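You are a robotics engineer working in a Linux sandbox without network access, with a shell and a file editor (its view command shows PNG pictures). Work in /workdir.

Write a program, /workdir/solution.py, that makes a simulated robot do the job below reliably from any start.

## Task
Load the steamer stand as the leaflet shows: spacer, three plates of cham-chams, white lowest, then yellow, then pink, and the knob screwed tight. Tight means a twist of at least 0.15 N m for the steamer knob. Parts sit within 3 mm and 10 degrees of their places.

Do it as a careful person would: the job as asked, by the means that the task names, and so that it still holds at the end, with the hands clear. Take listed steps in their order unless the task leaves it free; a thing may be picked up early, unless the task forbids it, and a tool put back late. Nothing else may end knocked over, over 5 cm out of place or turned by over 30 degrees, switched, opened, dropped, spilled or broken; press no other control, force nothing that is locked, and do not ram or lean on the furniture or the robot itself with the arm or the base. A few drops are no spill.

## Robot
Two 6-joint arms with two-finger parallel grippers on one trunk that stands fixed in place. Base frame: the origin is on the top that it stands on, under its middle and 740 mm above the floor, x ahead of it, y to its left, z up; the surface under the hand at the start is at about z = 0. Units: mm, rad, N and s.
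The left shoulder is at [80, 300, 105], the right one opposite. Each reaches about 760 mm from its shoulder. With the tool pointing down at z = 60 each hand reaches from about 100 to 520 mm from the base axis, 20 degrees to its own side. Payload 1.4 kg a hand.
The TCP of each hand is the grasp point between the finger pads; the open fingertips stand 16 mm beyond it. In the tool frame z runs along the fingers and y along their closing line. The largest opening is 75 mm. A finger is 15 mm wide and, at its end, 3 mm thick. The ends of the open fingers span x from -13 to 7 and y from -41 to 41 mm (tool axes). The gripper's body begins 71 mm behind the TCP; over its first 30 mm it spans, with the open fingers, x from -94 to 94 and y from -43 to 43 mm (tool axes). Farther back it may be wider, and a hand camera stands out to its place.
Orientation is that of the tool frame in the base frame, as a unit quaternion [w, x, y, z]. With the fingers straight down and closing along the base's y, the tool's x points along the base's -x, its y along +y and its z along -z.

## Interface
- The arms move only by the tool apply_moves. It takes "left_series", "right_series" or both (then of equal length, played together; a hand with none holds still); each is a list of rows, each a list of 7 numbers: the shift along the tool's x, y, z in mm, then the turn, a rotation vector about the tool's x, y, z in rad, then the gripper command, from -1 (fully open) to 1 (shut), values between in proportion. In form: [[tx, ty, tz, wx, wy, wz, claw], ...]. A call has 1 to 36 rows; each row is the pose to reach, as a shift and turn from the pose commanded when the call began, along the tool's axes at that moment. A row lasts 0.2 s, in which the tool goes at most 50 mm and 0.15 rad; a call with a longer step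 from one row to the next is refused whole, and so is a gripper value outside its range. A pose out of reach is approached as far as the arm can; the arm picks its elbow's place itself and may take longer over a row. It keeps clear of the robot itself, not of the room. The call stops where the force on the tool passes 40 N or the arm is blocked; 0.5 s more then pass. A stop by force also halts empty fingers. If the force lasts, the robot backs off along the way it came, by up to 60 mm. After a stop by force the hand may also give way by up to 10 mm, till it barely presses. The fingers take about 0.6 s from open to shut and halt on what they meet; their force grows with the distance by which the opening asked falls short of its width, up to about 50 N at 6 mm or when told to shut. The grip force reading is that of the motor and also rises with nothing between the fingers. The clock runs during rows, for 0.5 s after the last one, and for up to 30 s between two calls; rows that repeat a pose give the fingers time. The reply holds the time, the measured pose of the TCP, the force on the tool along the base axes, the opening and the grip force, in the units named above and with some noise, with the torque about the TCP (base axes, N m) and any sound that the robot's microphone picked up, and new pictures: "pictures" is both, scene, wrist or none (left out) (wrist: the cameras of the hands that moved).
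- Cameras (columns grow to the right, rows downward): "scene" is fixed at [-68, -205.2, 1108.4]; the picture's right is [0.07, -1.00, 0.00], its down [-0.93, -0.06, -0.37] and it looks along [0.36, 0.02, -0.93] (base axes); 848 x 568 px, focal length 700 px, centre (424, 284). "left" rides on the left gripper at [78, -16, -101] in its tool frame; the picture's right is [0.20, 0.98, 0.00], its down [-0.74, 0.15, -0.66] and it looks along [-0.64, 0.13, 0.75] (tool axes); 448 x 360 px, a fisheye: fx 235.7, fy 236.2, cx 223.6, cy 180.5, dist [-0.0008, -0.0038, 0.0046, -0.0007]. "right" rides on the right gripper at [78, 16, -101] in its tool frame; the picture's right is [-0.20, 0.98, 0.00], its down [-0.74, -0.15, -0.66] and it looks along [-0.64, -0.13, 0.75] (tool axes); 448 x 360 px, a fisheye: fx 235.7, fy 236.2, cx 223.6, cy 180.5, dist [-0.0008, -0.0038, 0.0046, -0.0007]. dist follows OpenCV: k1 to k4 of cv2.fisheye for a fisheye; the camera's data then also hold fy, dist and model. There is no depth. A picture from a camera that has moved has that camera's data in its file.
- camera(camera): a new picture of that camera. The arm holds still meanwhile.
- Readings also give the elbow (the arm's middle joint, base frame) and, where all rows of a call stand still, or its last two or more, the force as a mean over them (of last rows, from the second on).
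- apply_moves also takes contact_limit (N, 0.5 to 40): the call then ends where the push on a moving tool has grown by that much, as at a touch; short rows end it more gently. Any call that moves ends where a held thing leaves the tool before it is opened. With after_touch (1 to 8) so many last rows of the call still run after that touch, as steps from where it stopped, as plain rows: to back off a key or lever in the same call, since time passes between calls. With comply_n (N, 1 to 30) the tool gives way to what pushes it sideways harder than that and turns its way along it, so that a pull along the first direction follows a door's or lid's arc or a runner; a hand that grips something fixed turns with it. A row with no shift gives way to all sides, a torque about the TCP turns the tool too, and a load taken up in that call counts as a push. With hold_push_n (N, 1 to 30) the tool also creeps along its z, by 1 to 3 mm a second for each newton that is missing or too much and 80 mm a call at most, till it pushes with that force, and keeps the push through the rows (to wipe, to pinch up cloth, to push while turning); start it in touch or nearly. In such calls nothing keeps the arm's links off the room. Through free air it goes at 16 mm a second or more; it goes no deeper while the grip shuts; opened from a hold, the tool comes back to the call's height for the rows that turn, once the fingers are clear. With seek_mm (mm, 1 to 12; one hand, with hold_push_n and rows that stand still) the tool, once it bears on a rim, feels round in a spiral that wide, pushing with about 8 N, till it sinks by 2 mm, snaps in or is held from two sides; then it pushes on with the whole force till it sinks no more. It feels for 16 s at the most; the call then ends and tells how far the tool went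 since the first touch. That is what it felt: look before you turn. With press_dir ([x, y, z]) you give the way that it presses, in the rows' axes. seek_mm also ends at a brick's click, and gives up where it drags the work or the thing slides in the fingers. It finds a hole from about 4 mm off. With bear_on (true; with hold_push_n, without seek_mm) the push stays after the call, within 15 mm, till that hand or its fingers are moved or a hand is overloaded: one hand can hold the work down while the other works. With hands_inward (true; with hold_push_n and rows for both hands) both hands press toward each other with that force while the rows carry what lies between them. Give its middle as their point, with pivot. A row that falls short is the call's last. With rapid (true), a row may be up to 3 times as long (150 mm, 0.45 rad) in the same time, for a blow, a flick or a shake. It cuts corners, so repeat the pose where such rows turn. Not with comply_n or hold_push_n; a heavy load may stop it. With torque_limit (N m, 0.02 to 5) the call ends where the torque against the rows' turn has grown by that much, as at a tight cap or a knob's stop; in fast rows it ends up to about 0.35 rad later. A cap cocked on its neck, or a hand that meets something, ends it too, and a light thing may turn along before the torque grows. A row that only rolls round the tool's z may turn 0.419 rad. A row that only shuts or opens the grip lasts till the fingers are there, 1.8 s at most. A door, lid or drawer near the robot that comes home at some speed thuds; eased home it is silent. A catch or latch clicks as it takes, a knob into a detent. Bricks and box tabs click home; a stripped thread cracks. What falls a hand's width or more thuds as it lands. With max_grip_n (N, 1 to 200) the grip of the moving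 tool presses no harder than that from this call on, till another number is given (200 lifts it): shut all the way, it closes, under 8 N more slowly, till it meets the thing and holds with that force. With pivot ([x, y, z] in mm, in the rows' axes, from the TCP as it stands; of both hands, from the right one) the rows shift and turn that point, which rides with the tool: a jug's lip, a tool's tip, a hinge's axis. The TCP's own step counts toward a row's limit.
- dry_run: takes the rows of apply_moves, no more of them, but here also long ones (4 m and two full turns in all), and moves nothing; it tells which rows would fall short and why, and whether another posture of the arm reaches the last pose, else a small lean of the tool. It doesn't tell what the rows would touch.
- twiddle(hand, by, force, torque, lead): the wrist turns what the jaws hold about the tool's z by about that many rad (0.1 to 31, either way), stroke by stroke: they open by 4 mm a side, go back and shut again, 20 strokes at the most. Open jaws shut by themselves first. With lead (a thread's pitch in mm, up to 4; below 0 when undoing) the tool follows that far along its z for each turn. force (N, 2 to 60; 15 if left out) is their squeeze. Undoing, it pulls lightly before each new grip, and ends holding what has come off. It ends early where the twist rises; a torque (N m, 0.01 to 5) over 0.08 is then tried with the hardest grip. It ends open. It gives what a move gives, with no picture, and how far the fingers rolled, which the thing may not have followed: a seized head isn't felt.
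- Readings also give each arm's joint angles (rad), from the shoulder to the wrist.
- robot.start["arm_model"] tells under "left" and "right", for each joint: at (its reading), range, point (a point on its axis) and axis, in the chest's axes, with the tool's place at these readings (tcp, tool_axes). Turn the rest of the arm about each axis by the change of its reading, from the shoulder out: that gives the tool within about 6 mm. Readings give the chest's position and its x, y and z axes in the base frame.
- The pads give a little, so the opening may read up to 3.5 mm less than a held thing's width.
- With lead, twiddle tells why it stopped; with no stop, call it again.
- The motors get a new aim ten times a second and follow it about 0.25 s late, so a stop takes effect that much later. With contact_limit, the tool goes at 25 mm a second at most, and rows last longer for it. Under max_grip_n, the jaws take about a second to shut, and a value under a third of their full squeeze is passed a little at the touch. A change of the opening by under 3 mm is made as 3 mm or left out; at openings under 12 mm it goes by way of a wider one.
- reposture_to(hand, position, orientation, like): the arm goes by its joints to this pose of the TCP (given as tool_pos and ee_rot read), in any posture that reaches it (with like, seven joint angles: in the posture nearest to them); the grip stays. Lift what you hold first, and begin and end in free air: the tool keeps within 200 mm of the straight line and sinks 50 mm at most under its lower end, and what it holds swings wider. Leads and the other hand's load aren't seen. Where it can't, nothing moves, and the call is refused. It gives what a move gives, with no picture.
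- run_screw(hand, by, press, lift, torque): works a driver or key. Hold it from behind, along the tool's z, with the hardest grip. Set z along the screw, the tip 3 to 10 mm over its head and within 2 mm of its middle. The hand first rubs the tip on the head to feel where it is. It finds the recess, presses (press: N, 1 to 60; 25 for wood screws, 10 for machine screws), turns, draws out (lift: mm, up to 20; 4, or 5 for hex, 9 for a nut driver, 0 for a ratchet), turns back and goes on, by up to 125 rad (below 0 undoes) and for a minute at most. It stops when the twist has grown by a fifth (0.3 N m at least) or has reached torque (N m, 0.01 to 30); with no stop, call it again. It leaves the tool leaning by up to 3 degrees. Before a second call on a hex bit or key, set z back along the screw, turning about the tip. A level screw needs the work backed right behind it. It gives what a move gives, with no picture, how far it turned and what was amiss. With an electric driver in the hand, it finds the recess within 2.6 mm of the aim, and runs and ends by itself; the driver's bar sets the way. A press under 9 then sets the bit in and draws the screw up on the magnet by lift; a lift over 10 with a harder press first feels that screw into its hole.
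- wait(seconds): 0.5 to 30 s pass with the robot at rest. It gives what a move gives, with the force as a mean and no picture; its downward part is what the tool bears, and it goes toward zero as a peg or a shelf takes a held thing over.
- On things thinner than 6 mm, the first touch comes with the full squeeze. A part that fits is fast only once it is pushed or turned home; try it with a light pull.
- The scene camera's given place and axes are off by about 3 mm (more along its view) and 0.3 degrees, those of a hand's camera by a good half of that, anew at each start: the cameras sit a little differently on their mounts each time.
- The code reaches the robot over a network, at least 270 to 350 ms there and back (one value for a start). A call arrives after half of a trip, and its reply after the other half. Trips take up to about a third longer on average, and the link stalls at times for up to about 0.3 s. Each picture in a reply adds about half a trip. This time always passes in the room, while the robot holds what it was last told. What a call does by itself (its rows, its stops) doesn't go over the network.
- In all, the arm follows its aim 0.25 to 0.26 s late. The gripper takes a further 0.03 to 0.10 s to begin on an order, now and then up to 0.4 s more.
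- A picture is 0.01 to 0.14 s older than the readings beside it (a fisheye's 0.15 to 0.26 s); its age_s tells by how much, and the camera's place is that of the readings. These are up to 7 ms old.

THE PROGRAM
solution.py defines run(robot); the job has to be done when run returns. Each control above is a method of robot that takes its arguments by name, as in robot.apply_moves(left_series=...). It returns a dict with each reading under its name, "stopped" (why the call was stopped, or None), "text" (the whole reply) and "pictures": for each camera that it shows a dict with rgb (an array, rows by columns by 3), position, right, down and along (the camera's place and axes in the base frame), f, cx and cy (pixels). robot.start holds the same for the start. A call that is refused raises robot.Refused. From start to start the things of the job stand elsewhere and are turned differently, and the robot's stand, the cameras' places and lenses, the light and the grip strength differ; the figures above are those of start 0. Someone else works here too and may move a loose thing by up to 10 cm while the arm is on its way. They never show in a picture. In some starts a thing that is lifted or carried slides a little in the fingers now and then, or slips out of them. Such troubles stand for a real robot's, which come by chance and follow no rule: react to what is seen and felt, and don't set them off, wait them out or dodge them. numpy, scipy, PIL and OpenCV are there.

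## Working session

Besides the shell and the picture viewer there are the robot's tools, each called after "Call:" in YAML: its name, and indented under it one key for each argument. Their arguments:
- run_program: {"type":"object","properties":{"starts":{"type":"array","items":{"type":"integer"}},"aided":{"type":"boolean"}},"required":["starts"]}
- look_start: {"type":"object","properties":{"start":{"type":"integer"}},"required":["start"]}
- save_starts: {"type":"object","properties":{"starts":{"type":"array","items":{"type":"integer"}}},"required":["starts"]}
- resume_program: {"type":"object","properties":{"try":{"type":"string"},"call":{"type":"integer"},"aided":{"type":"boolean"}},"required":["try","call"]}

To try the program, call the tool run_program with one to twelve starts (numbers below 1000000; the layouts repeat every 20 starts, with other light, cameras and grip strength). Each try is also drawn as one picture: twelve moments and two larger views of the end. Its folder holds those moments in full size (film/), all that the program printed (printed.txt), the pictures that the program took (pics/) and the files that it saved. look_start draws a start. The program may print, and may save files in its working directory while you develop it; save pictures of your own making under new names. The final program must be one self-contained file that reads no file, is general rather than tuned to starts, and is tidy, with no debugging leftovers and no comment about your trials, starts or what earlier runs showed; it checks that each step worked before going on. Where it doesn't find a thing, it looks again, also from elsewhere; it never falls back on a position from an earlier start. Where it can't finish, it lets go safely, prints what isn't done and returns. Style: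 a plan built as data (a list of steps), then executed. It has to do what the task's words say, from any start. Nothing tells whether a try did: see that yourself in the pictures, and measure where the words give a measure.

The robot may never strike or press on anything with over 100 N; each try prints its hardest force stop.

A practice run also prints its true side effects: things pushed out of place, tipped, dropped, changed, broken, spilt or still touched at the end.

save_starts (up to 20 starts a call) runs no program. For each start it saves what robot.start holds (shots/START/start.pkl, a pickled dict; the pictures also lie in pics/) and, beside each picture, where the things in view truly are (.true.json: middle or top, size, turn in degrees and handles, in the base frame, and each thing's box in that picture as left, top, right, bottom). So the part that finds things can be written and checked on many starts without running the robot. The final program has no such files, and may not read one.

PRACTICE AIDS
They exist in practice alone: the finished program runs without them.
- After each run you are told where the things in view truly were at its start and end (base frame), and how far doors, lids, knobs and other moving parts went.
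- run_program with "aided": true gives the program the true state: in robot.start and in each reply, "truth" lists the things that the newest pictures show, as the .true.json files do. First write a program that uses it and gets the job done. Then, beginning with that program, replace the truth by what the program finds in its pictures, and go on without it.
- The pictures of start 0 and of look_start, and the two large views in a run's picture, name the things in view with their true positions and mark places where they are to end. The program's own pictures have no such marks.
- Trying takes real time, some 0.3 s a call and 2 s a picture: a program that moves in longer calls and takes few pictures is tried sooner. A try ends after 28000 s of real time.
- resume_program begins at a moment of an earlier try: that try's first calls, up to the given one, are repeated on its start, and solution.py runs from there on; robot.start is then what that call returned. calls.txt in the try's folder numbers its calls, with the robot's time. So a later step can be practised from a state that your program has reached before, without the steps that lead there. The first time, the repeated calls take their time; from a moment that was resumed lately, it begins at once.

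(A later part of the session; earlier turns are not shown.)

```bash
cd /workdir/dev; cat src/f_find.py; cat src/g_survey.py
```

```text
# ---------------------------------------------------------------- finding things and keeping track of them

COLOURS = ("white", "yellow", "pink")
WANTED = {("stand", None): 1, ("plate", None): 3, ("spacer", None): 1, ("knob", None): 1} | {
    ("sweet", colour): 4 for colour in COLOURS}
DISCS = {"plate": (PLATE_RIM, PLATE_TOP), "stand": BASE_FACE}


def disc(radius):
    n = int(radius)
    return (np.hypot(*np.mgrid[-n:n + 1, -n:n + 1]) <= radius).astype("uint8")


class TopView:
    """A picture redrawn on a level at some height."""

    CELL = 3.0

    def __init__(self, view, height):
        steps = np.arange(-450, 451, self.CELL)
        self.view, self.spots = view, grid(steps, steps, [height]).reshape(len(steps), -1, 3) + view.at * (1, 1, 0)
        self.uv, seen = view.overhead(self.spots, 28)
        self.seen = seen.astype("float32")

    def mean(self, image, inner, outer):
        """Round each spot, the image's mean between two radii, and the share of that ring which shows."""
        ring = disc(outer / self.CELL).astype("float32")
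        ring *= np.hypot(*(np.indices(ring.shape) - len(ring) // 2)) >= inner / self.CELL
        total, shown = (cv2.filter2D(layer, -1, ring / ring.sum(), borderType=cv2.BORDER_CONSTANT)
                        for layer in (self.view.pick(image, self.uv) * self.seen, self.seen))
        return total / np.maximum(shown, 1e-3), shown

    def blobs(self, image, inner, ring, shown, least):
        """Spots round which the image is higher within `inner` than on the ring, the plainest first."""
        (within, shown_within), (around, shown_around) = self.mean(image, 0, inner), self.mean(image, *ring)
        score = (within - around) * (shown_within > shown) * (shown_around > 0.7 * shown)
        peaks = (score > least) & (score == ndimage.maximum_filter(score, int(2 * ring[0] / self.CELL)))
        return self.spots[peaks][np.argsort(-score[peaks])]


def likely_spots(view, kind):
    """Where the picture may show a thing of that kind."""
    if kind in DISCS:
        radius = DISCS[kind][0]
        return TopView(view, 9).blobs(1 - view.table, radius - 7, (radius + 8, radius + 18), 0.55, 0.55)[:4]
    if kind == "sweet":
        return TopView(view, 14).blobs(view.logs[..., 0], 9, (26, 34), 0.8, 0.2)[:20]
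    return TopView(view, 14).blobs(1 - view.table, 7, (30, 38), 0.8, 0.35)[:10]


def fit_lying(view, thing, doubt):
    """A resting cham-cham, tried in each way that it can lie; the picture votes on them."""
    if thing.plate:
        return fit_on_plate(view, thing.T, loose(doubt, 2, 0.2, 0.3), thing.plate.T)
    if thing.askew:
        return fit_sweet(view, thing.T, loose(doubt, 2, 0.3, 0.3))
    T, fits = thing.T, {}
    for k in np.argsort(-thing.votes, kind="stable")[:1 if thing.votes.max() - np.sort(thing.votes)[-2] > 40 else 4]:
        middle = view.on_level(view.project(T[:3, 3]), thing.bed + ROLL_HEIGHTS[k])
        guess = pose(middle, spin(2, yaw_of(T)) @ spin(0, ROLLS[k]))
        if fit := fit_sweet(view, guess, loose(2, 1, 0.02, 0.2) if fits else loose(doubt, 1, 0.02, 0.3)):
            fits[k], T = fit, fit.T
    if not fits:
        return None
    best = max(fits.values(), key=lambda fit: fit.score)
    if best.score > 28 and thing.votes.max() - np.sort(thing.votes)[-2] <= 40:
        thing.votes += [max(fits[k].score - best.score, -20) if k in fits else -20 for k in range(len(ROLLS))]
    best.T = upright(best.at, yaw_of(best.T))
    return best


class Eyes:
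    """Keeps the room up to date with what the hands' cameras show."""

    def __init__(self, room):
        self.room, self.calibration = room, Calibration(room.arms)
        self.practice = dict.fromkeys(room.arms, 0)
        self.sought, self.hunches, self.anywhere = list(DISCS), [], False

    def doubt(self, arm):
        """How far from its known place a thing may show in this arm's pictures."""
        return 7 + 40 / (1 + self.practice[arm])**1.5

    def missing(self):
        return [wanted for wanted, count in WANTED.items()
                if len(self.room.all(*wanted)) < count and wanted[0] in self.sought]

    def look(self, arm):
        view = arm.look()
        self.follow(view, self.room.things)
        self.discover(view)
        if self.anywhere and any(kind == "sweet" for kind, _ in self.missing()):
            self.discover_on_plates(view)
        self.push_wall(view)
        return view

    def refresh(self, view):
        self.calibration.solve()
        view.update()
        for thing in self.room.things:
            if thing.mark:
                thing.T = thing.mark.T
                self.room.lay(thing)
        if stand := self.room.one("stand"):
            for thing in self.room.things:
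                if thing.stacked:
                    thing.T = stand.T @ thing.seat

    def sightings_of(self, mark):
        return [sighting for sighting in self.calibration.sightings if sighting.mark is mark]

    def follow(self, view, things):
        """Measure anew those of the things that the picture should show, and forget any that has gone."""
        top = self.room.top
        for thing in [t for t in things if t is top or (t.mark and not (top and t.kind == "stand"))]:
            far, large = norm(view.at - thing.at), thing.kind in DISCS
            known = len(self.sightings_of(thing.mark))
            if far > (300 if thing is top else 460 if large else 380 if known < 6 else 230):
                continue
            points = thing.parts()[0]
            clear = view.without([t for t in self.room.things if t is not thing], points.mean(0))
            uv, shown = clear.overhead(points, 18)
            if shown.mean() < (0.4 if large else 0.7):
                continue
            if fit := self.measure(clear, thing, self.doubt(view.arm) + (15 if large else 4) * (known == 1)):
                self.record(view, thing, fit)
            elif thing.mark and far < 330 and shown.mean() > 0.85 and not (self.anywhere and thing.kind == "stand"):
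                if view.pick(view.table, uv.mean(0) + 0.7 * (uv - uv.mean(0))).mean() > (0.3 if large else 0.9):
                    self.room.things.remove(thing)
        self.refresh(view)
        if top in view.seen:
            self.follow_in_pockets(view)

    def follow_in_pockets(self, view):
        """Measure the cham-chams in the top plate against that plate."""
        room, frame = self.room, view.place(self.room.top) @ inverse(self.room.top.seat)
        for thing in [thing for thing in room.stacked("sweet") if thing.at[2] > room.top.at[2]]:
            guess, clear = frame @ thing.seat, view.without([t for t in room.things if t is not thing], thing.at)
            if norm(view.at - thing.at) < 280 and clear.overhead(carry(guess, CLOUDS["sweet"]), 30)[1].mean() > 0.7:
                if fit := fit_on_plate(clear, guess, loose(4, 0.4, 0.03, 0.2), view.place(room.top)):
                    thing.seats.append(inverse(frame) @ fit.T)
                    x, y, turn = np.median([[*seat[:2, 3], wrap(yaw_of(seat) - yaw_of(thing.seat))] for seat in thing.seats[-5:]], 0)
                    room.stack(thing, upright((x, y, thing.seat[2, 3]), yaw_of(thing.seat) + turn))

    @staticmethod
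    def measure(view, thing, doubt):
        if thing.kind == "sweet":
            return fit_lying(view, thing, doubt)
        stray = loose(doubt, doubt, doubt / 400 + 0.02 * thing.stacked) if thing.kind in DISCS else loose(doubt, 1, 0.02)
        return FITS[thing.kind](view, thing.T, stray)

    def record(self, view, thing, fit):
        """Pass a sighting on to the calibration. Of a small thing only the direction counts."""
        owner, height, spread, T = thing, 0.0, fit.spread.copy(), fit.T
        far, sight = norm(fit.at - view.at), unit(fit.at - view.at)
        off = norm(np.cross(fit.at - thing.at, sight))
        moved = off > 4 + far / 80
        if thing.stacked:
            owner, height = self.room.one("stand"), thing.seat[2, 3]
            if abs(fit.at[2] - height) > 2 + self.doubt(view.arm) / 4:
                return
            turn = wrap(yaw_of(T) - yaw_of(thing.T), QUARTER)
            turn *= abs(turn) > math.sqrt(spread[5, 5])
            T, moved = upright(fit.at, yaw_of(thing.T) + turn), off > 1 + far / 250 or abs(turn) > rad(1)
            spread = np.diag(np.r_[spread.diagonal()[:3] + (0.1, 0.1, 0.3), 1, 1, min(spread[5, 5], 1) + rad(0.3)**2])
        elif thing.kind not in DISCS:
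            spread = np.diag([*[(0.4 + far / 300)**2] * 3, 9, 9, spread[5, 5] + (far / 5000)**2])
            spread[:3, :3] += 900 * np.outer(sight, sight)
        if moved and self.doubt(view.arm) < 10 and len(self.sightings_of(owner.mark)) > (not thing.stacked):
            owner.mark = Landmark(T if thing.stacked else pose(fit.at, owner.T[:3, :3]), owner.mark.height, owner.mark.doubt)
        if thing.kind == "sweet" and not thing.plate:
            thing.hues.append(hue_of(view, T))
            thing.colour = colour_of(thing.hues)
        view.seen[thing] = inverse(view.T) @ T
        thing.plain_sights += fit.plain
        self.calibration.add(view, owner.mark, T, spread, height, math.pi if thing.kind == "sweet" else QUARTER)
        self.practice[view.arm] += thing.kind in DISCS

    def discover(self, view):
        """Look for what is missing. What isn't plain enough is kept as a hunch."""
        room, doubt = self.room, self.doubt(view.arm)
        for kind in sorted({kind for kind, _ in self.missing()}, key=("plate", "stand", "sweet", "spacer", "knob").index):
            large, clear = kind in DISCS, view.without(room.things)
            for spot in likely_spots(clear, kind):
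                if norm(view.at - spot) > (520 if large else 440) or not self.may_lie_at(kind, spot):
                    continue
                bed = BOARD_TOP * (room.off_board(spot) < 0)
                middle = view.on_level(view.project(spot), bed + (9 if large else 10 if kind == "sweet" else 15))
                guess = upright([*middle[:2], bed + 10 * (kind == "sweet")])
                fit = FITS[kind](view if large else clear, guess,
                                 loose(doubt, doubt, doubt / 400) if large else loose(7, 2, 0.03))
                if kind == "sweet" and not (fit and fit.plain):
                    leaning = fit_sweet(clear, guess, loose(7, 3, 0.3))
                    fit = leaning if leaning and leaning.met["outline"] >= 42 else fit
                if not fit or abs(fit.at[2] - guess[2, 3]) > doubt or not self.may_lie_at(kind, fit.at):
                    continue
                if fit.plain:
                    self.adopt(view, kind, fit, guess[2, 3])
                else:
                    self.hunches.append(Thing(kind, fit.T))

    def discover_on_plates(self, view):
        """A cham-cham that was dropped or badly laid may lie on a plate."""
        clear = view.without(self.room.all("sweet"))
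        for plate in [thing for thing in view.seen if thing.kind == "plate" and norm(view.at - thing.at) < 300]:
            for spot in TopView(clear, plate.at[2] + 18).blobs(view.warm, 9, (20, 28), 0.7, 0.25)[:8]:
                if 15 < gap(spot, plate.at) < PLATE_RIM and all(t.distance(spot) > 4 for t in self.room.all("sweet")):
                    fit = fit_on_plate(clear, upright(spot), loose(7, 3, 0.1), plate.T)
                    if fit and fit.share > 0.7:
                        self.adopt(view, "sweet", fit, fit.at[2], plate)

    def find_stack(self, views):
        """Seek the stand all round where it was. Plates that do not show on it count as lost."""
        room, stand = self.room, self.room.one("stand")
        for target in sorted(room.stacked("plate"), key=lambda plate: -plate.at[2]) + [stand]:
            for view, shift in ((view, shift) for view in views for shift in grid(*[(0, -50, 50, -100, 100)] * 2, [0])):
                fit = FITS[target.kind](view, shifted(target.T, shift), loose(27, 3, 0.02))
                if fit and fit.plain and abs(fit.at[2] - target.at[2]) < 8:
                    stand.mark = Landmark(fit.T)
                    room.things = [t for t in room.things if not (t.stacked and t.at[2] > target.at[2] + 30)]
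                    return self.refresh(view)

    def adopt(self, view, kind, fit, height, plate=None):
        thing = Thing(kind, fit.T, colour_of([hue_of(view, fit.T)]) if kind == "sweet" else None)
        if (kind, thing.colour) in self.missing():
            self.room.put(thing, upright([*fit.at[:2], height], yaw_of(fit.T)), plate)
            self.room.things.append(thing)
            self.room.found_at += [fit.at] * (not plate)
            self.record(view, thing, fit)
            self.refresh(view)

    def may_lie_at(self, kind, point):
        """Whether the place is within reach and free of everything that is known."""
        room, point, size = self.room, point * (1, 1, 0), DISCS[kind][0] - 25 if kind in DISCS else 4
        return (min(gap(point, foot) for foot in FOOT.values()) < 780 and point[0] > 0
                and all(t.distance(point + 8 * UP) > size for t in room.things if t.kind != "board" and t.at[2] < 30)
                and (kind in DISCS or (room.to_cards[room.cells(point)] > 0 and room.heights[room.cells(point)] < 25
                                       and all(gap(point, stand.at) < 600 for stand in room.all("stand")))))

    def push_wall(self, view):
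        """The wall on the left stands beyond the plates, and beyond the farthest bare table that has been seen."""
        edges = [self.room.left_wall] + [plate.at[1] + PLATE_RIM + 12 for plate in self.room.loose("plate")]
        if view.at[1] > self.room.left_wall - 400:
            top = TopView(view, 0)
            share, shown = top.mean(view.table, 0, 20)
            edges += list(top.spots[(share > 0.9) & (shown > 0.9), 1] + 18 - 1.5 * self.doubt(view.arm))
        self.room.left_wall = max(edges)

    def chart(self, views):
        """Map what isn't bare table: the board, the upright cards and the low clutter."""
        room, cell, x = self.room, Room.CELL, Room.SPOTS[..., 0]
        votes, bare = np.zeros((2, *x.shape))
        for view in views:
            view.update()
            uv, shown = view.without(room.things).overhead(Room.SPOTS)
            votes, bare = votes + shown, bare + shown * view.pick(view.table, uv)
        covered = bare < 0.35 * votes
        room.things = [thing for thing in room.things if thing.kind != "board"]
        if (T := board_on(np.where(votes > 0, covered, 0.5))) is not None:
            room.things.append(Thing("board", T))
        covered &= (room.off_board(Room.SPOTS) > 10) & (Room.SPOTS[..., 1] < room.left_wall)
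        cards = ndimage.binary_opening(covered & (x > Room.FAR), disc(20 / cell))
        room.to_cards = cell * (ndimage.distance_transform_edt(~cards) - ndimage.distance_transform_edt(cards))
        if not cards.any():
            room.to_cards = Room.FAR - x
        clutter = np.zeros(x.shape, "uint8")
        low = ndimage.binary_opening(covered & (x > 110) & (x <= Room.FAR), disc(1)).astype("uint8")
        for contour in cv2.findContours(low, cv2.RETR_EXTERNAL, cv2.CHAIN_APPROX_SIMPLE)[0]:
            if cv2.contourArea(cv2.convexHull(contour)) * cell**2 > 5000:
                cv2.fillConvexPoly(clutter, cv2.convexHull(contour), 1)
        room.heights = clutter * np.minimum(8 + cell * ndimage.distance_transform_edt(clutter), Room.CLUTTER)


def board_on(covered):
    """The pose of the square board on a map of the table, if there is one."""
    covered, tries = blur(covered.astype("float32"), 1.0), []
    (inner, _), (outer, _) = (square(BOARD_HALF + d, 0, 15, 0.9) for d in (-4, 8))

    def score(T):
        within, around = (ndimage.map_coordinates(covered, np.moveaxis(
            (carry(T, ring) - Room.SPOTS[0, 0])[..., :2] / Room.CELL, -1, 0), order=1) for ring in (inner, outer))
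        return (within - around).mean(-1)

    filled = ndimage.uniform_filter(covered, int(1.8 * BOARD_HALF / Room.CELL))[::2, ::2] > 0.8
    places = Room.SPOTS[::2, ::2][filled & (Room.SPOTS[::2, ::2, 0] < Room.FAR)]
    if not len(places):
        return None
    tries = [upright(places, yaw) for yaw in QUARTER_TURNS[::8]]
    best = max((T[score(T).argmax()] for T in tries), key=score)
    x, y, yaw = grid(np.arange(-6, 7), np.arange(-6, 7), rad(np.arange(-3, 3.1, 0.5))).T
    near = upright(best[:3, 3] + np.c_[x, y, 0 * x], yaw_of(best) + yaw)
    return near[score(near).argmax()] if score(near).max() > 0.5 else None


# ---------------------------------------------------------------- looking round

def bearing(arm, point):
    return math.atan2(point[1] - FOOT[arm.side][1], point[0] - FOOT[arm.side][0])


def vantages(arm, point, distances, skip=()):
    """Clear poses that show `point` past the fingertips: also their joints, lines of sight and how good they are."""
    heading, tilt, distance = grid(rad(np.arange(-105, 106, 15)), rad(np.arange(-10, 51, 10)), distances).T
    axes, eye = hand_axes(heading + bearing(arm, point), tilt), arm.eye[:3, 3]
    sight = axes @ unit(80 * UP - eye)
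    T = pose(point - sight * distance[:, None] - axes @ eye, axes)
    q = arm.reach(T)
    line = point - (sight * distance[:, None])[:, None] * np.linspace(0.2, 0.9, 24)[:, None]
    past = np.min([t.distance(line).min(1) for t in arm.room.things if t not in (*skip, arm.held)] + [0 * distance + 25], 0)
    good = (arm.leeway(q) > 0.02) & (arm.travel_clearance(q) > TRAVEL_GAP + 4) & (sight[:, 2] < -0.45) & (past > 8)
    worth = past / 25 - distance / 500 - 3 * np.maximum(sight[:, 2] + 0.7, 0)
    return T[good], q[good], sight[good], worth[good]


def lookouts(arm):
    """Clear poses all over the arm's side of the table, and their joints."""
    swing, out, heading, tilt, height = grid(rad(np.arange(-100, 101, 20)), (190, 270, 350, 420),
                                             rad([-90, -45, 0, 45, 90]), rad([8, 20, 32]), (150, 205)).T
    T = pose(FOOT[arm.side] * (1, 1, 0) + out[:, None] * flat(swing) + np.outer(height, UP),
             hand_axes(swing + heading, tilt))
    q = arm.reach(T)
    good = (arm.leeway(q) > 0.02) & (arm.travel_clearance(q) > TRAVEL_GAP + 5)
    return T[good], q[good]


def coverage(arm, T, spots):
    """How well the camera shows each spot on the table, from 0 to 1, with the tool at T."""
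    rays = carry(inverse(T), spots) - arm.eye[:3, 3]
    distance, height = norm(rays, axis=-1), (T @ arm.eye)[..., 2, 3:]
    ahead, aside = np.arctan2(-rays[..., 0], rays[..., 2]), np.abs(rays[..., 1]) / distance
    return np.clip((480 - distance) / 120, 0, 1) * (ahead > 0.03) * (ahead < 0.66) * (aside < 0.66) * (
        height > 0.55 * distance)


class Scout:
    """Takes the hands' cameras to where there is something to see."""

    SPOTS = grid(np.arange(50, 640, 25), np.arange(-750, 900, 25), [0])

    def __init__(self, room, eyes):
        self.room, self.eyes, self.tried, self.last_seen = room, eyes, [], np.zeros(3)

    @property
    def arms(self):
        """The arms that have been calibrated."""
        return [arm for arm in self.room.arms if self.eyes.practice[arm] >= 2]

    def use(self, arm):
        for other in self.room.arms:
            if other is not arm:
                other.park()

    def look_from(self, arm, T):
        self.use(arm)
        arm.travel(T)
        return self.eyes.look(arm)

    def sweep(self, arms, interest, done, laps):
        """Look from one place after another, each the best for the spots not yet seen, until done()."""
        visited, views = [], []
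        for _ in range(laps):
            unseen = interest * (np.min([gap(self.SPOTS, FOOT[arm.side]) for arm in arms], 0) < 720)
            while not done():
                if closer := self.follow_hunch(arms):
                    views += closer
                    continue
                offers = []
                for arm in arms:
                    T, q = lookouts(arm)
                    gain = coverage(arm, T, self.SPOTS) @ (unseen * (self.SPOTS[:, 1] < self.room.left_wall + 300))
                    for earlier in visited:
                        gain *= norm(difference(T, earlier) * (1, 1, 1, 100, 100, 100), axis=1) > 75
                    worth = gain * (gain > 5) / (900 + norm((q - arm.q) * JOINT_REACH, axis=1) + 1200 * arm.parked)
                    offers += [(worth.max(), arm, T[worth.argmax()])] if worth.any() else []
                if not offers:
                    break
                _, arm, T = max(offers, key=lambda offer: offer[0])
                visited.append(T)
                try:
                    views.append(self.look_from(arm, T))
                    unseen = unseen * (1 - coverage(arm, T, self.SPOTS))
                except Setback:
                    continue
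        return views

    def follow_hunch(self, arms):
        """Take a closer look at something that may be a missing thing."""
        while self.eyes.hunches:
            hunch = self.eyes.hunches.pop(0)
            if (any(kind == hunch.kind for kind, _ in self.eyes.missing()) and self.eyes.may_lie_at(hunch.kind, hunch.at)
                    and all(gap(hunch.at, at) > 40 for at in self.tried)):
                self.tried.append(hunch.at)
                for arm in sorted(arms, key=lambda arm: gap(hunch.at, FOOT[arm.side]) + 200 * arm.parked):
                    if views := self.tour(arm, hunch.at * (1, 1, 0) + 12 * UP, 1):
                        return views
        return []

    def tour(self, arm, point, count, skip=(), distances=(200, 250, 300, 360), liking=None, until=None):
        """Look at a point from as many directions, as different as the arm can make them."""
        T, q, sight, worth = vantages(arm, point, distances, skip)
        worth, novelty, views = worth + (liking(sight) if liking else 0), np.full(len(T), 9.0), []
        for _ in range(min(count, len(T))):
            k = (worth + novelty - norm((q - arm.q) * JOINT_REACH, axis=1) / 3000).argmax()
            novelty = np.minimum(novelty, norm(sight - sight[k], axis=1) + 0.15 * norm(q - q[k], axis=1))
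            try:
                views.append(self.look_from(arm, T[k]))
            except Setback:
                worth[k] = -99
            if until and views and until(views[-1]):
                break
        return views

    def find_discs(self):
        """Find the stand and the plates from high up, then calibrate each arm on them."""
        room = self.room
        self.views = self.sweep(room.arms, np.ones(len(self.SPOTS)), lambda: not self.eyes.missing(), 3)
        self.require_all()
        room.heights = np.minimum(room.heights, Room.CLUTTER)
        for arm in room.arms:
            near = sorted(room.things, key=lambda thing: gap(thing.at, FOOT[arm.side]))
            for thing, count in zip(near, (2, 2) if gap(near[1].at, FOOT[arm.side]) < 600 else (3,)):
                self.views += self.tour(arm, thing.at, count, [thing])

    def find_small_things(self):
        """Look over the table round the stand, map it, and find everything else in those pictures."""
        eyes, stand = self.eyes, self.room.one("stand")
        near = (gap(self.SPOTS, stand.at) < 500) & (self.SPOTS[:, 1] < stand.at[1] + 250)
        self.views += self.sweep(self.arms, 1.0 * near, lambda: False, 1)
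        views, eyes.sought = [view for view in self.views if view.arm in self.arms], list(FITS)
        eyes.chart(views)
        for view in views[::-1]:
            view.update()
            eyes.discover(view)
        for view in views:
            view.update()
            eyes.follow(view, [thing for thing in self.room.loose() if thing.kind != "plate" and thing not in view.seen])
        eyes.chart(views)
        self.search(stand.at)

    def search(self, near):
        """Find whatever is missing, beginning round where it was last. One sighting is not trusted alone."""
        for _ in range(8):
            self.tried = []
            if self.eyes.missing():
                self.sweep(self.arms, 0.3 + 3 * (gap(self.SPOTS, near) < 150), lambda: not self.eyes.missing(), 3)
            doubtful = [thing for thing in self.room.loose() if thing.plain_sights < 2 and thing.kind not in DISCS]
            if not [thing for thing in doubtful if not self.confirm(thing)]:
                break
        self.require_all()

    def confirm(self, thing):
        """Look closely at a thing, and forget it unless it shows plainly."""
        views = []
        for arm in sorted(self.arms, key=lambda arm: gap(thing.at, FOOT[arm.side]) + 150 * arm.parked):
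            if thing.plain_sights < 2 and thing in self.room.things and len(views) < 3:
                views += self.tour(arm, thing.at, 3, [thing], (170, 210, 260, 320),
                                   until=lambda view: thing.plain_sights >= 2 or thing not in self.room.things)
        if thing.plain_sights < 2 and sum(thing in view.seen for view in views) < 2:
            self.forget(thing)
        thing.plain_sights = 2
        return thing in self.room.things

    def forget(self, thing):
        """It will be sought again, first round where it was."""
        self.room.things, self.last_seen = [t for t in self.room.things if t is not thing], thing.at

    def require_all(self):
        if missing := self.eyes.missing():
            raise Stuck("cannot find the " + ", ".join(str(Thing(kind, None, colour)) for kind, colour in missing))

    def make_sure_of_roll(self, thing):
        """Look at a cham-cham from the sides, from where its likeliest two rolls differ most in width."""
        def liking(sight):
            across = unit(np.cross(sight, thing.T[:3, 0])) @ thing.T[:3, :3]
            first, second = ((across @ spin(0, roll) @ CLOUDS["sweet"].T).max(1) for roll in ROLLS[np.argsort(-thing.votes)[:2]])
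            return 0.6 * np.abs(first - second) - 1.5 * (sight @ thing.T[:3, 0])**2

        roll = thing.roll
        for turn in range(3):
            if thing.askew or thing.roll_is_sure or thing not in self.room.things:
                break
            arms = sorted(self.arms, key=lambda arm: gap(thing.at, FOOT[arm.side]) + 150 * arm.parked)
            self.tour(arms[turn // 2 % len(arms)], thing.at, 1, [thing], (160, 200, 250), liking)
        return thing.roll != roll or thing.askew or thing not in self.room.things
```

```bash
cd /workdir/dev; cat src/h_choose.py; cat src/e_parts.py
```

```text
# ---------------------------------------------------------------- choosing what to move, and how

Grasps = namedtuple("Grasps", "poses costs width opening")
Move = namedtuple("Move", "cost arm thing grasp width opening goal relay")

RISE, LOOKING, PEEPING, LETTING_GO = 45.0, 60.0, 44.0, 8.0
ON_THE_ROD, OVER_THE_ROD = 150.0, 188.0
KNOB_GRIP, KNOB_OPENING = 27.0, 46.0
FINGERTIPS = grid((-7.5, 7.5), (-1, 1), [16])


def round_grasps(height, width):
    """Tool poses in the frame of an upright round part."""
    heading, tilt = grid(rad(np.arange(0, 360, 7.5)), rad([-45, -35, -30, -25, -18, -12, 0, 12, 22, 30, 35, 40, 45, 50])).T
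    return Grasps(pose(height * UP, hand_axes(heading, tilt)), 3 * np.abs(tilt - rad(33)), width, width + 16)


def sweet_grasps(skews, width, opening, depth, cost):
    """Tool poses in the frame of a cham-cham, with the closing line `skews` degrees off square to its length.
    The fingertips reach `depth` past its middle."""
    half, skew, tilt, bank = rad(grid((0, 180), skews, np.arange(-32, 41, 8), [0] if any(skews) else [-16, -8, 0, 8, 16])).T
    on_pad = np.c_[np.clip(2 * tilt, -1, 1) * (7 - depth), 0 * tilt, 16 - depth * (1 - np.abs(bank))]
    axes = hand_axes(half + skew, tilt, bank)
    return Grasps(pose(-(axes @ on_pad[..., None])[..., 0], axes), cost + 2.5 * tilt**2 + 20 * bank**2, width, opening)


GRASPS = {"spacer": round_grasps(21, 18), "plate": round_grasps(33, 18), "knob": round_grasps(29, 32),
          "sweet": sweet_grasps([0], 24, 34, 4.5, 0)}
BY_THE_ENDS = sweet_grasps([90], 46, 56, 4.5, 2)
MAKESHIFTS = [sweet_grasps([0], 24, 34, 1.5, 12), sweet_grasps([90], 46, 56, 1.5, 14),
              sweet_grasps([-20, 20], 28, 40, 4.5, 15), sweet_grasps([-35, 35], 33, 44, 4.5, 20),
              sweet_grasps([-55, -45, 45, 55], 39, 48, 4.5, 24)]


def backed_off(T, by):
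    """T lifted by so much, along the flats of the fingers."""
    closing = T[..., :3, 1]
    return shifted(T, by * unit(UP - closing * closing[..., 2:]))


def landing(T, width, level):
    """T lifted a little, and so far that the fingertips stay above the level as they let go."""
    lowest = carry(T, FINGERTIPS * (1, (width + LETTING_GO) / 2 + 3, 1))[..., 2].min(-1)
    return shifted(T, np.multiply.outer(np.maximum(level + 0.8 - lowest, 1.0), UP))


def strain(arm, T):
    """What it costs that the joints come near their limits, at each pose and above it."""
    leeway = np.minimum(arm.leeway(arm.reach(T)), arm.leeway(arm.reach(shifted(T, RISE * UP))))
    return np.where(leeway > 0.015, 8 * np.maximum(0.2 - leeway, 0), np.inf)


def looking_width(arm, T):
    """How far the fingers open so that the camera sees between them."""
    return LOOKING if arm.clearance(arm.reach(T), LOOKING)[0] > 3 else PEEPING


def effort(arm, T, opening, skip=(), rise=RISE, opening_above=PEEPING):
    """What it costs to come down to each pose; infinite where that can't be done."""
    cost = strain(arm, T)
    for lift, width in ((0, opening), (6, opening), (rise / 2, opening), (rise, max(opening, opening_above))):
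        alive = np.flatnonzero(np.isfinite(cost))
        free = arm.clearance(arm.reach(backed_off(T[alive], lift)), width, skip)
        cost[alive] += np.where(free > (2 if lift else 0.2), (lift > 0) * np.maximum(7 - free, 0)**2 / 14, np.inf)
    return cost


def swing(arm, T, most, opening, skip):
    """How far the hand can turn either way from T, about the upright through its middle."""
    turns = np.linspace(-most, most, 41)
    q = arm.reach(pose(T[:3, 3], spin(2, turns) @ T[:3, :3]))
    free = (arm.leeway(q) > 0.03) & (arm.clearance(q, opening, skip) > 1)
    runs = ndimage.label(free)[0]
    return turns[runs == runs[20]][[0, -1]] if free[20] else np.zeros(2)


class Planner:
    """Weighs the ways to get one of some things to one of some goals, directly or by a stop on the table."""

    SPOTS = grid(np.arange(130, 521, 26), np.arange(-520, 700, 26), [0])

    def __init__(self, room, scout):
        self.room, self.scout = room, scout

    def into_pockets(self, arm, goals):
        """For each goal and grasp of a cham-cham, the cost of setting it down there."""
        grasps, level = GRASPS["sweet"], self.room.top.at[2] + PLATE_TOP
        T = landing(goals[:, None] @ grasps.poses, grasps.width, level).reshape(-1, 4, 4)
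        return effort(arm, T, grasps.width + LETTING_GO).reshape(len(goals), -1)

    def onto_rod(self, arm, goals, kind):
        """The same for a part that goes on the rod. It should go far down, and be free to turn."""
        grasps = GRASPS[kind]
        T = (goals[:, None] @ grasps.poses).reshape(-1, 4, 4)
        cost = effort(arm, T, grasps.width + LETTING_GO, (), OVER_THE_ROD - ON_THE_ROD, grasps.width + LETTING_GO)
        for turn in rad([-45, -30, 30, 45]) * (0.3 if kind == "plate" else 1):
            cost += np.minimum(strain(arm, pose(T[:, :3, 3], spin(2, turn) @ T[:, :3, :3]) - pose(20 * UP) + pose()), 4) / 2
        for depth in np.arange(20, ON_THE_ROD - self.room.next_seat, 20):
            alive = np.flatnonzero(np.isfinite(cost))
            q = arm.reach(shifted(T[alive], -depth * UP))
            cost[alive] += 0.8 * (arm.clearance(q, grasps.width + LETTING_GO, self.room.stacked("plate")) < 2)
        return cost.reshape(len(goals), -1)

    def strokes(self, knob):
        """The arm and grasp that turn the knob best, and how far they can turn either way."""
        offers = []
        for arm in self.scout.arms:
            for heading, tilt in grid(rad(np.arange(-60, 61, 30)), rad([22, 30, 38, 46])):
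                grasp = pose(KNOB_GRIP * UP, hand_axes(bearing(arm, knob.at) + heading, tilt))
                low, high = swing(arm, shifted(grasp, knob.at), rad(55), KNOB_OPENING, [knob])
                ends = upright(knob.at, np.array([low, 0, high])) @ grasp
                cost = np.minimum(strain(arm, ends), (9, 9, np.inf)).sum() + 2 * (tilt + low - high) + abs(heading) + 0.3 * arm.parked
                offers += [(cost, arm, grasp, low, high)] if high - low > 0.7 and np.isfinite(cost) else []
        if not offers:
            raise Stuck("neither hand can turn the knob")
        return min(offers, key=lambda offer: offer[0])[1:]

    def picks(self, arm, thing, grasps):
        if thing.mark and self.room.top and self.shaded(thing):
            return np.full(len(grasps.poses), np.inf)
        return grasps.costs + effort(arm, thing.T @ grasps.poses, grasps.opening, [thing]) + 0.5 * arm.parked

    def shaded(self, thing):
        """Whether the thing lies where a plate on the stand overhangs it."""
        return not thing.plate and gap(thing.parts()[0], self.room.one("stand").at).min() < PLATE_RIM + 3

    def cut_off(self, thing):
        """Whether the thing would be hard to take once the plates are on the stand."""
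        self.room.things.append(Thing("stack", self.room.one("stand").T))
        least = min(self.picks(arm, thing, GRASPS[thing.kind]).min() for arm in self.scout.arms)
        self.room.things.pop()
        return self.shaded(thing) or least > 3 + min(self.picks(arm, thing, GRASPS[thing.kind]).min() for arm in self.scout.arms)

    def best(self, things, goals, onward):
        """The next move. `onward` gives, for each arm, the cost of each goal and grasp."""
        grasps, moves = GRASPS[things[0].kind], []
        for thing in things:
            for arm, costs in onward.items():
                if not (thing.askew or thing.roll) and np.isfinite(costs).any():
                    total = costs + self.picks(arm, thing, grasps)
                    goal, k = np.unravel_index(total.argmin(), total.shape)
                    moves.append(Move(total.min(), arm, thing, grasps.poses[k], *grasps[2:], goals[goal], False))
        least = min(costs.min() for costs in onward.values())
        if min((move.cost for move in moves), default=np.inf) > least + 5:
            later = [(costs.min(0)[k] + grasps.costs[k], arm, k) for arm, costs in onward.items()
                     for k in np.argsort(costs.min(0) + grasps.costs)[:5]]
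            moves += [move._replace(cost=move.cost + 3) for thing in things if (move := self.relay(thing, later))]
        return min((move for move in moves if np.isfinite(move.cost)), key=lambda move: move.cost, default=None)

    def free_spots(self, thing):
        """Poses in which the thing could lie in the open, on the board or among the parts."""
        room, size = self.room, 24 if thing.kind == "sweet" else CYLINDERS[thing.kind][0][0]
        spots, off = self.SPOTS.copy(), room.off_board(self.SPOTS)
        free = (np.abs(off) > size + 12) & (gap(spots, room.one("stand").at) > size + 125)
        free &= np.min([gap(spots, foot) for foot in FOOT.values()], 0) > size + 120
        free &= (off < 0) | (gap(spots[:, None], room.found_at).min(1) < 110)
        for other in room.things:
            if other is not thing and other.kind != "board":
                free &= other.distance(spots + other.at[2] * UP + 4 * UP) > size + 22
        ring = spots[:, None] + np.vstack([np.zeros(3), circle(size + 25, 0, 12)[0]])
        free &= ((room.heights[room.cells(ring)] == 0) & (room.to_cards[room.cells(ring)] > 30)
                 & (ring[..., 1] < room.left_wall - 30)).all(1)
        spots[:, 2] = BOARD_TOP * (off < 0) + SWEET_HALVES[2] * (thing.kind == "sweet")
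        return upright(spots[free, None], rad(np.arange(0, 360, 15))).reshape(-1, 4, 4)

    def relay(self, thing, later=None):
        """A move to a free spot, where one of the `later` grasps (cost, arm, index) is easy. A roll is undone."""
        spots, usual = self.free_spots(thing), GRASPS[thing.kind]
        if later is None:
            later = [(0, arm, k) for arm in self.scout.arms for k in np.argsort(usual.costs)[:2]]
        later = [entry for entry in later if np.isfinite(entry[0])]
        if not later or not len(spots):
            return None
        second = np.array([cost + strain(arm, spots @ usual.poses[k]) for cost, arm, k in later])
        ways = [(usual, 0.0, 8 * bool(thing.roll))]
        if thing.kind == "sweet":
            ways += [(BY_THE_ENDS, 0.85 * thing.roll, 0)] + [(grasps, 0.0, 0) for grasps in MAKESHIFTS]
        moves = []
        for grasps, roll, penalty in ways:
            for arm in self.scout.arms:
                if any(move.cost < grasps.costs.min() + penalty for move in moves):
                    continue
                after = pose((0, 0, 0), spin(0, -roll)) @ grasps.poses
                lean = np.arccos(-after[:, 2, 2])
                picks = self.picks(arm, thing, grasps) + penalty + np.where(lean < rad(52), 2.5 * lean**2 * bool(roll), np.inf)
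                for k in [k for k in np.argsort(picks)[:5] if np.isfinite(picks[k])]:
                    near = np.argsort(second.min(0) + strain(arm, spots @ after[k]) + gap(spots[:, :3, 3], thing.at) / 300)[:24]
                    T = landing(spots[near] @ after[k], grasps.width, spots[near, 2, 3] // 12 * 12)
                    cost = picks[k] + effort(arm, T, grasps.width + LETTING_GO, [thing]) + gap(T[:, :3, 3], thing.at) / 300
                    for j, way in enumerate(second[:, near].argmin(0)):
                        onward, taker, g = later[way]
                        if np.isfinite(cost[j]) and j in np.argsort(cost)[:3]:
                            total = cost[j] + onward + effort(taker, spots[near[j:j + 1]] @ usual.poses[g], usual.opening, [thing])[0]
                            goal = spots[near[j]] @ pose((0, 0, 0), spin(0, -roll))
                            moves.append(Move(total, arm, thing, grasps.poses[k], *grasps[2:], goal, True))
        return min((move for move in moves if np.isfinite(move.cost)), key=lambda move: move.cost, default=None)

    def tow(self, plate):
        """An arm, a pose with its shut fingers in a pocket, and a shift that brings the plate nearer to it."""
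        offers, others = [], [thing for thing in self.room.things if thing is not plate]
        for arm in self.scout.arms:
            toward = bearing(arm, plate.at)
            pocket, heading, tilt = grid(yaw_of(plate.T) + QUARTER * np.arange(4), rad([-15, 0, 15]), rad([30, 36, 42, 48])).T
            axes = hand_axes(toward + heading, tilt)
            T = pose(plate.at + 56 * flat(pocket) + POCKET_FLOOR * UP - axes @ (FINGERTIPS[-1] * (1, 0, 1)), axes)
            cost = effort(arm, T, 1, [plate]) + 9 * np.abs(wrap(pocket - toward + math.pi))
            for turn, length in grid(rad(np.arange(-45, 46, 15)), (70, 100, 130)):
                shift = -length * flat(toward + turn)
                way = plate.at + np.linspace(0.2, 1, 5)[:, None] * shift + 5 * UP
                if min(thing.distance(way).min() for thing in others) > PLATE_RIM + 3:
                    total = cost + effort(arm, shifted(T, shift), 1, [plate]) + gap(way[-1], FOOT[arm.side]) / 20
                    offers.append((total.min(), arm, T[total.argmin()], shift))
        return min((offer for offer in offers if np.isfinite(offer[0])), key=lambda offer: offer[0], default=[0])[1:]

    def rid(self, arm):
        """A move that puts down what the arm holds."""
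        thing, grasp, spots = arm.held, inverse(arm.hold), self.free_spots(arm.held)
        spots = spots[np.argsort(strain(arm, spots @ grasp) + gap(spots[:, :3, 3], arm.T[:3, 3]) / 300)[:200]]
        T = landing(spots @ grasp, arm.opening, spots[:, 2, 3] // BOARD_TOP * BOARD_TOP)
        cost = effort(arm, T, arm.opening + LETTING_GO) + np.arange(len(T)) / 200
        if not np.isfinite(cost).any():
            raise Stuck(f"there is nowhere to put the {thing} down")
        return Move(cost.min(), arm, thing, grasp, arm.opening, None, spots[cost.argmin()], True)


# ---------------------------------------------------------------- each kind of thing in a picture

DOTS = fourfold(grid(45.85 + 7.98 * np.arange(-2, 3), (-4.5, 4.5), [POCKET_FLOOR]))
WALLS = fourfold(grid((44, 50, 56, 62), (-16.5, -13.5, -10.5, 10.5, 13.5, 16.5), [7]))
BASE_FACE = (58.1, 8.0)
QUARTER_TURNS = rad(np.arange(-45, 45, 0.5))


def square(half, height, count, share):
    """Points along the middle `share` of a square's sides, and the way out from each."""
    return (fourfold(grid([half], np.linspace(-half, half, count) * share, [height])),
            fourfold(np.tile([1.0, 0, 0], (count, 1))))


def seek_disc(view, T, radius, height, doubt):
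    """T shifted by up to `doubt` so that a disc lies on something that stands out from the green table."""
    steps = np.arange(-doubt, doubt + 1, 3)
    shifts = grid(steps, steps, np.arange(-2, 3) * doubt / 5)
    X, outward = circle(radius, height, 60)
    X, outward = carry(T, X), outward @ T[:3, :3].T
    normal = view.across(X, np.cross(T[:3, 2], outward), outward)[1]
    uv = view.project(X + shifts[:, None])
    seen = view.shows(uv)
    step = np.clip(view.pick(view.green, uv + 2.5 * normal) - view.pick(view.green, uv - 2.5 * normal), -0.15, 0.15)
    return shifted(T, shifts[((step * seen).sum(1) / (seen.sum(1) + 10)).argmax()])


def disc_edge(view, T, radius, height, width):
    image, least = (view.logs[..., 2], 0.03) if width > 3 else (view.soft[..., 2], 2)
    return level_edge(view, T, circle(radius, height, 120), image, width, -1, least, 1)


def bore_edge(view, T, height, width):
    return level_edge(view, T, square(BORE_HALF, height, 5, 0.6), view.soft[..., 1], width, 1, 6)


def plate_rim(view, T, width):
    return {"rim": disc_edge(view, T, PLATE_RIM, PLATE_TOP, max(width, 2.5))}


def plate_features(view, T, width):
    found, depth = view.spots(view.project(carry(T, DOTS)), min(width, 2))
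    keep = depth > 0.008
    dots = np.repeat(DOTS[keep], 2, 0), np.tile(np.eye(2), (keep.sum(), 1)), np.repeat(found[keep], 2, 0), 0
    return plate_rim(view, T, width) | {"dots": dots}


def plate_turned(view, T):
    """T turned so that the pockets' walls fall on edges and the steam holes on specks, and how well the walls show."""
    turns = T @ upright((0, 0, 0), QUARTER_TURNS)
    uv = view.project(carry(turns, WALLS))
    walls = (view.pick(view.rough, uv) * view.shows(uv)).sum(1) / (view.shows(uv).sum(1) + 1) + 0.01
    contrast = walls / np.roll(walls, len(walls) // 2)
    uv = view.project(carry(turns, DOTS))[:, None] + grid(*[range(-3, 4)] * 2)[:, None]
    holes = (np.clip(view.pick(view.specks, uv), -0.05, 0.04) * view.shows(uv)).mean(2).max(1)
    best = (holes + 0.03 * walls / walls.max()).argmax()
    return turns[best], contrast[best]


def fit_plate(view, guess, stray):
    """The fit tells the plate's turn only where its pockets show, and exactly only where its steam holes do.
    A wide search may end on the rim of a plate below, so a narrow one is made as well."""
    sought = seek_disc(view, guess, PLATE_RIM, PLATE_TOP, stray[0]) if stray[0] > 5 else guess
    rim = max((Fit(T, plate_rim, view, widths, guess, np.r_[stray[:5], 0.01])
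               for T, widths in ((sought, (9, 5, 2.5)), (guess, (4, 2.5, 2.5)))), key=lambda fit: fit.score)
    if rim.met["rim"] < 30:
        return None
    rim.T, contrast = plate_turned(view, rim.T)
    fit = Fit(rim.T, plate_features, view, (2, 1.5, 1.25), guess, np.r_[stray[:5], 1])
    uv = view.project(carry(fit.T, DOTS))
    depth = (view.pick(view.specks, uv) * view.shows(uv)).sum() / (view.shows(uv).sum() + 1)
    if fit.met["rim"] < 30 or fit.met["dots"] < 16 or depth < 0.035:
        fit = rim.turn_within(0.08 if contrast > 1.8 else 10)
    fit.plain = (contrast > 2.3 and fit.met["rim"] >= 85) or (depth > 0.05 and fit.met["rim"] >= 50)
    return fit


def rod_line(view, T, width):
    """Features for the rod's axis above the spacer: where three of its edges show best, however it is turned."""
    side = np.cross(T[:3, 2], unit((view.at - T[:3, 3]) * (1, 1, 0)))
    share, offsets = np.linspace(0, 1, 36), np.arange(-width - 7, width + 7.01, 0.125)
    X = np.interp(share, (0, 1), (SPACER_SEAT + SPACER_HEIGHT + 9, ROD_TOP - 3))[:, None] * UP
    uv = view.project(carry(T, X)[:, None] + offsets[:, None] * side)
    seen = view.shows(uv).all(1)
    strip = ndimage.uniform_filter1d(view.pick(view.logs, uv), 3, axis=0)
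    slope = norm(np.gradient(ndimage.gaussian_filter1d(strip, 2, axis=1), axis=1), axis=2) * 8
    slope = np.sqrt(slope + 0.01) * seen[:, None]
    ends = grid(*[np.arange(-width, width + 0.01, 0.25)] * 2)
    shifts = ends[:, :1] * (1 - share) + ends[:, 1:] * share
    index = np.round((shifts + width) * 8).astype(int)[..., None] + np.arange(113)
    profile = slope[np.arange(len(X))[:, None], index].mean(1)
    corners = np.round(56 + 44 * np.sin(QUARTER_TURNS[::4, None] + (-QUARTER, 0, QUARTER))).astype(int)
    apart = np.minimum(np.abs(corners[:, 1:2] - corners[:, ::2]).min(1) / 16, 1)
    left, middle, right = np.moveaxis(profile[:, corners], -1, 0)
    best = (left + right + 0.7 * apart * (middle - np.median(profile[:, 32:81], axis=1)[:, None])).max(1).argmax()
    keep = np.flatnonzero(seen & (seen.mean() > 0.5) & (np.abs(ends[best]).max() < width))[::3]
    uv, normal = view.across(carry(T, X[keep]) + shifts[best, keep, None] * side, T[:3, 2], side)
    return X[keep], normal, uv, 0


def stand_base(view, T, width):
    return {"rim": disc_edge(view, T, *BASE_FACE, width)}


def stand_features(view, T, width):
    return stand_base(view, T, 2.5) | {"rod": rod_line(view, T, width)}


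def fit_stand(view, guess, stray):
    """The stand without plates."""
    stray = np.r_[stray[:5], 0.01]
    rim = Fit(seek_disc(view, guess, *BASE_FACE, stray[0]), stand_base, view, (7, 4, 2.5), guess, stray, swell=0.5)
    if rim.met["rim"] < 45:
        return None
    fit = Fit(rim.T, stand_features, view, (np.clip(round(100 * stray[3]), 2, 5), 2), guess, stray, swell=0.5)
    rod = view.project(carry(fit.T, np.outer(np.linspace(50, ROD_TOP, 20), UP)))
    fit.plain = fit.met["rim"] >= 75 and fit.met["rod"] >= 6 and view.pick(view.table, rod)[view.shows(rod)].mean() < 0.6
    return fit.turn_within(10) if fit.met["rim"] >= 45 else None


def sideways(view, T, doubt, step):
    """Shifts of up to `doubt` across the line of sight."""
    steps = step * np.arange(-(doubt // step), doubt // step + 1)
    return grid(steps, steps) @ np.linalg.svd((T[:3, 3] - view.at)[None])[2][1:]


def spacer_features(view, T, width):
    top = level_edge(view, T, circle(SLEEVE_RADIUS, SPACER_HEIGHT, 28), view.soft, width, 0, 4, 1)
    return {"top": top, "bore": bore_edge(view, T, SPACER_HEIGHT, width),
            "side": silhouette(view, T, CLOUDS["spacer"], 24, view.logs, width, 0.04)}


def fit_spacer(view, guess, stray):
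    """First the black square of its bore is sought, at every turn."""
    shifts = sideways(view, guess, min(1.5 * stray[:3].max(), 12), 0.7)
    tries = shifted(guess @ upright((0, 0, 0), QUARTER_TURNS[::20, None]), shifts).reshape(-1, 4, 4)
    inner, outer = (view.pick(view.logs[..., 1], view.project(carry(tries, square(half, SPACER_HEIGHT, 4, share)[0])))
                    for half, share in ((2.8, 0.9), (5.8, 0.75)))
    T = tries[(np.quantile(outer, 0.3, axis=1) - inner.mean(1)).argmax()]
    fit = Fit(T, spacer_features, view, (2, 1.5, 1.5), guess, np.r_[stray[:5], 0.3])
    fit.plain = fit.met["bore"] >= 17 and fit.met["top"] >= 22
    return fit if fit.met["bore"] >= 10 and fit.met["bore"] + fit.met["top"] >= 22 else None


def knob_features(view, T, width):
    features = {}
    for part, other, count in (("knob", "neck", 40), ("neck", "knob", 24)):
        X, normal, found, _ = silhouette(view, T, CLOUDS[part], count, view.tints, width, 0.03)
        _, uv, outward = outline(view, T, CLOUDS[other], 30)
        keep = ((view.project(carry(T, X))[:, None] - uv) * outward).sum(2).max(1) > 1
        features[part] = X[keep], normal[keep], found[keep], 1
    return features


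def fit_knob(view, guess, stray):
    """It is less green than the table, and darker than anything else."""
    fit = fit_outline(view, guess, np.r_[stray[:5], 0.01], "knob", knob_features, [0], [view.table, view.logs[..., 1]])
    inner = np.quantile(view.pick(view.logs[..., 1], scaled_outline(view, fit.T, "knob", 0.8)), 0.25)
    black = inner < tone(view, view.logs[..., 1], fit.T, "knob", 2.2) - 0.5 and tone(view, view.warm, fit.T, "knob", 0.7) < -0.4
    fit.plain = fit.met["knob"] >= 18 and sum(fit.met.values()) >= 25 and black
    return fit.turn_within(10) if fit.met["knob"] + fit.met["neck"] >= 16 else None


def seek_outline(view, T, kind, doubt, turns, image):
    """T shifted by up to `doubt` and turned so that `image` rises outward all round the thing."""
    shifts, tries = sideways(view, T, doubt, norm(view.at - T[:3, 3]) / 130), []
    for turn in turns:
        turned_T = pose(T[:3, 3], spin(2, turn) @ T[:3, :3])
        X, _, normal = outline(view, turned_T, CLOUDS[kind], 28)
        uv = view.project(carry(turned_T, X) + shifts[:, None])
        step = view.pick(image, uv + 2 * normal) - view.pick(image, uv - 2 * normal)
        score = (np.tanh(step / 0.4) * view.shows(uv)).sum(1)
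        tries.append((score.max(), shifted(turned_T, shifts[score.argmax()])))
    return max(tries, key=lambda scored: scored[0])[1]


def fit_outline(view, guess, stray, kind, features, turns, images):
    starts = [guess] + [seek_outline(view, guess, kind, 1.5 * stray[:3].max(), turns, image) for image in images]
    return max((Fit(T, features, view, (3, 2, 1.5), guess, stray) for T in starts), key=lambda fit: fit.score)


def sweet_features(view, T, width):
    return {"outline": silhouette(view, T, CLOUDS["sweet"], 48, view.soft, width, 4)}


def fit_sweet(view, guess, stray):
    """It is redder than the table and the board, and of a warmer hue than the steel."""
    turns = rad(np.arange(-90, 90, 15) if stray[5] > 0.5 else (-12, 0, 12) if stray[5] > 0.25 else [0])
    fit = fit_outline(view, guess, stray, "sweet", sweet_features, turns, [-view.logs[..., 0], -view.warm])
    fit.share = fit.met["outline"] / max(view.shows(outline(view, fit.T, CLOUDS["sweet"], 48)[1]).sum(), 25)
    red, warm = tone(view, np.dstack([view.logs[..., 0], view.warm]), fit.T, "sweet", 0.6)
    around, table = tone(view, np.dstack([view.logs[..., 0], view.table]), fit.T, "sweet", 1.6)
    fit.plain = fit.met["outline"] >= 35 and red > around + table - 0.35 and (warm > -0.85 or red > 5.5)
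    return fit if fit.share >= 0.55 else None


def fit_on_plate(view, guess, stray, plate):
    """Unlike an empty pocket, a cham-cham is smooth, and warmer than the steel round it."""
    fit = fit_sweet(view, guess, stray)
    if not fit or fit.met["outline"] < 24:
        return None
    inner = cv2.fillConvexPoly(0 * view.free, scaled_outline(view, fit.T, "sweet", 0.62).round().astype("int32"), 1) & view.free > 0
    steel = view.pick(view.warm, view.project(carry(plate, circle(PLATE_RIM - 10, PLATE_TOP, 24)[0])))
    smooth = inner.any() and np.quantile(view.specks[inner], 0.99) < 0.055
    return fit if smooth and np.median(view.warm[inner]) > np.quantile(steel, 0.2) + 0.3 else None


def scaled_outline(view, T, kind, share):
    uv = outline(view, T, CLOUDS[kind], 24)[1]
    return uv.mean(0) + share * (uv - uv.mean(0))


def tone(view, image, T, kind, share):
    """The image's usual value on a ring inside or outside a thing's outline."""
    return np.median(view.pick(image, scaled_outline(view, T, kind, share)), axis=0)


def hue_of(view, T):
    """How yellow and how pink a cham-cham looks."""
    return tone(view, view.logs @ [[0, 1], [1, -2], [-1, 1]], T, "sweet", 0.6)


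def colour_of(hues):
    yellow, pink = np.median(hues, axis=0)
    return "yellow" if yellow > 0.14 else "pink" if pink > 0.09 else "white"


FITS = {"plate": fit_plate, "stand": fit_stand, "spacer": fit_spacer, "knob": fit_knob, "sweet": fit_sweet}
```

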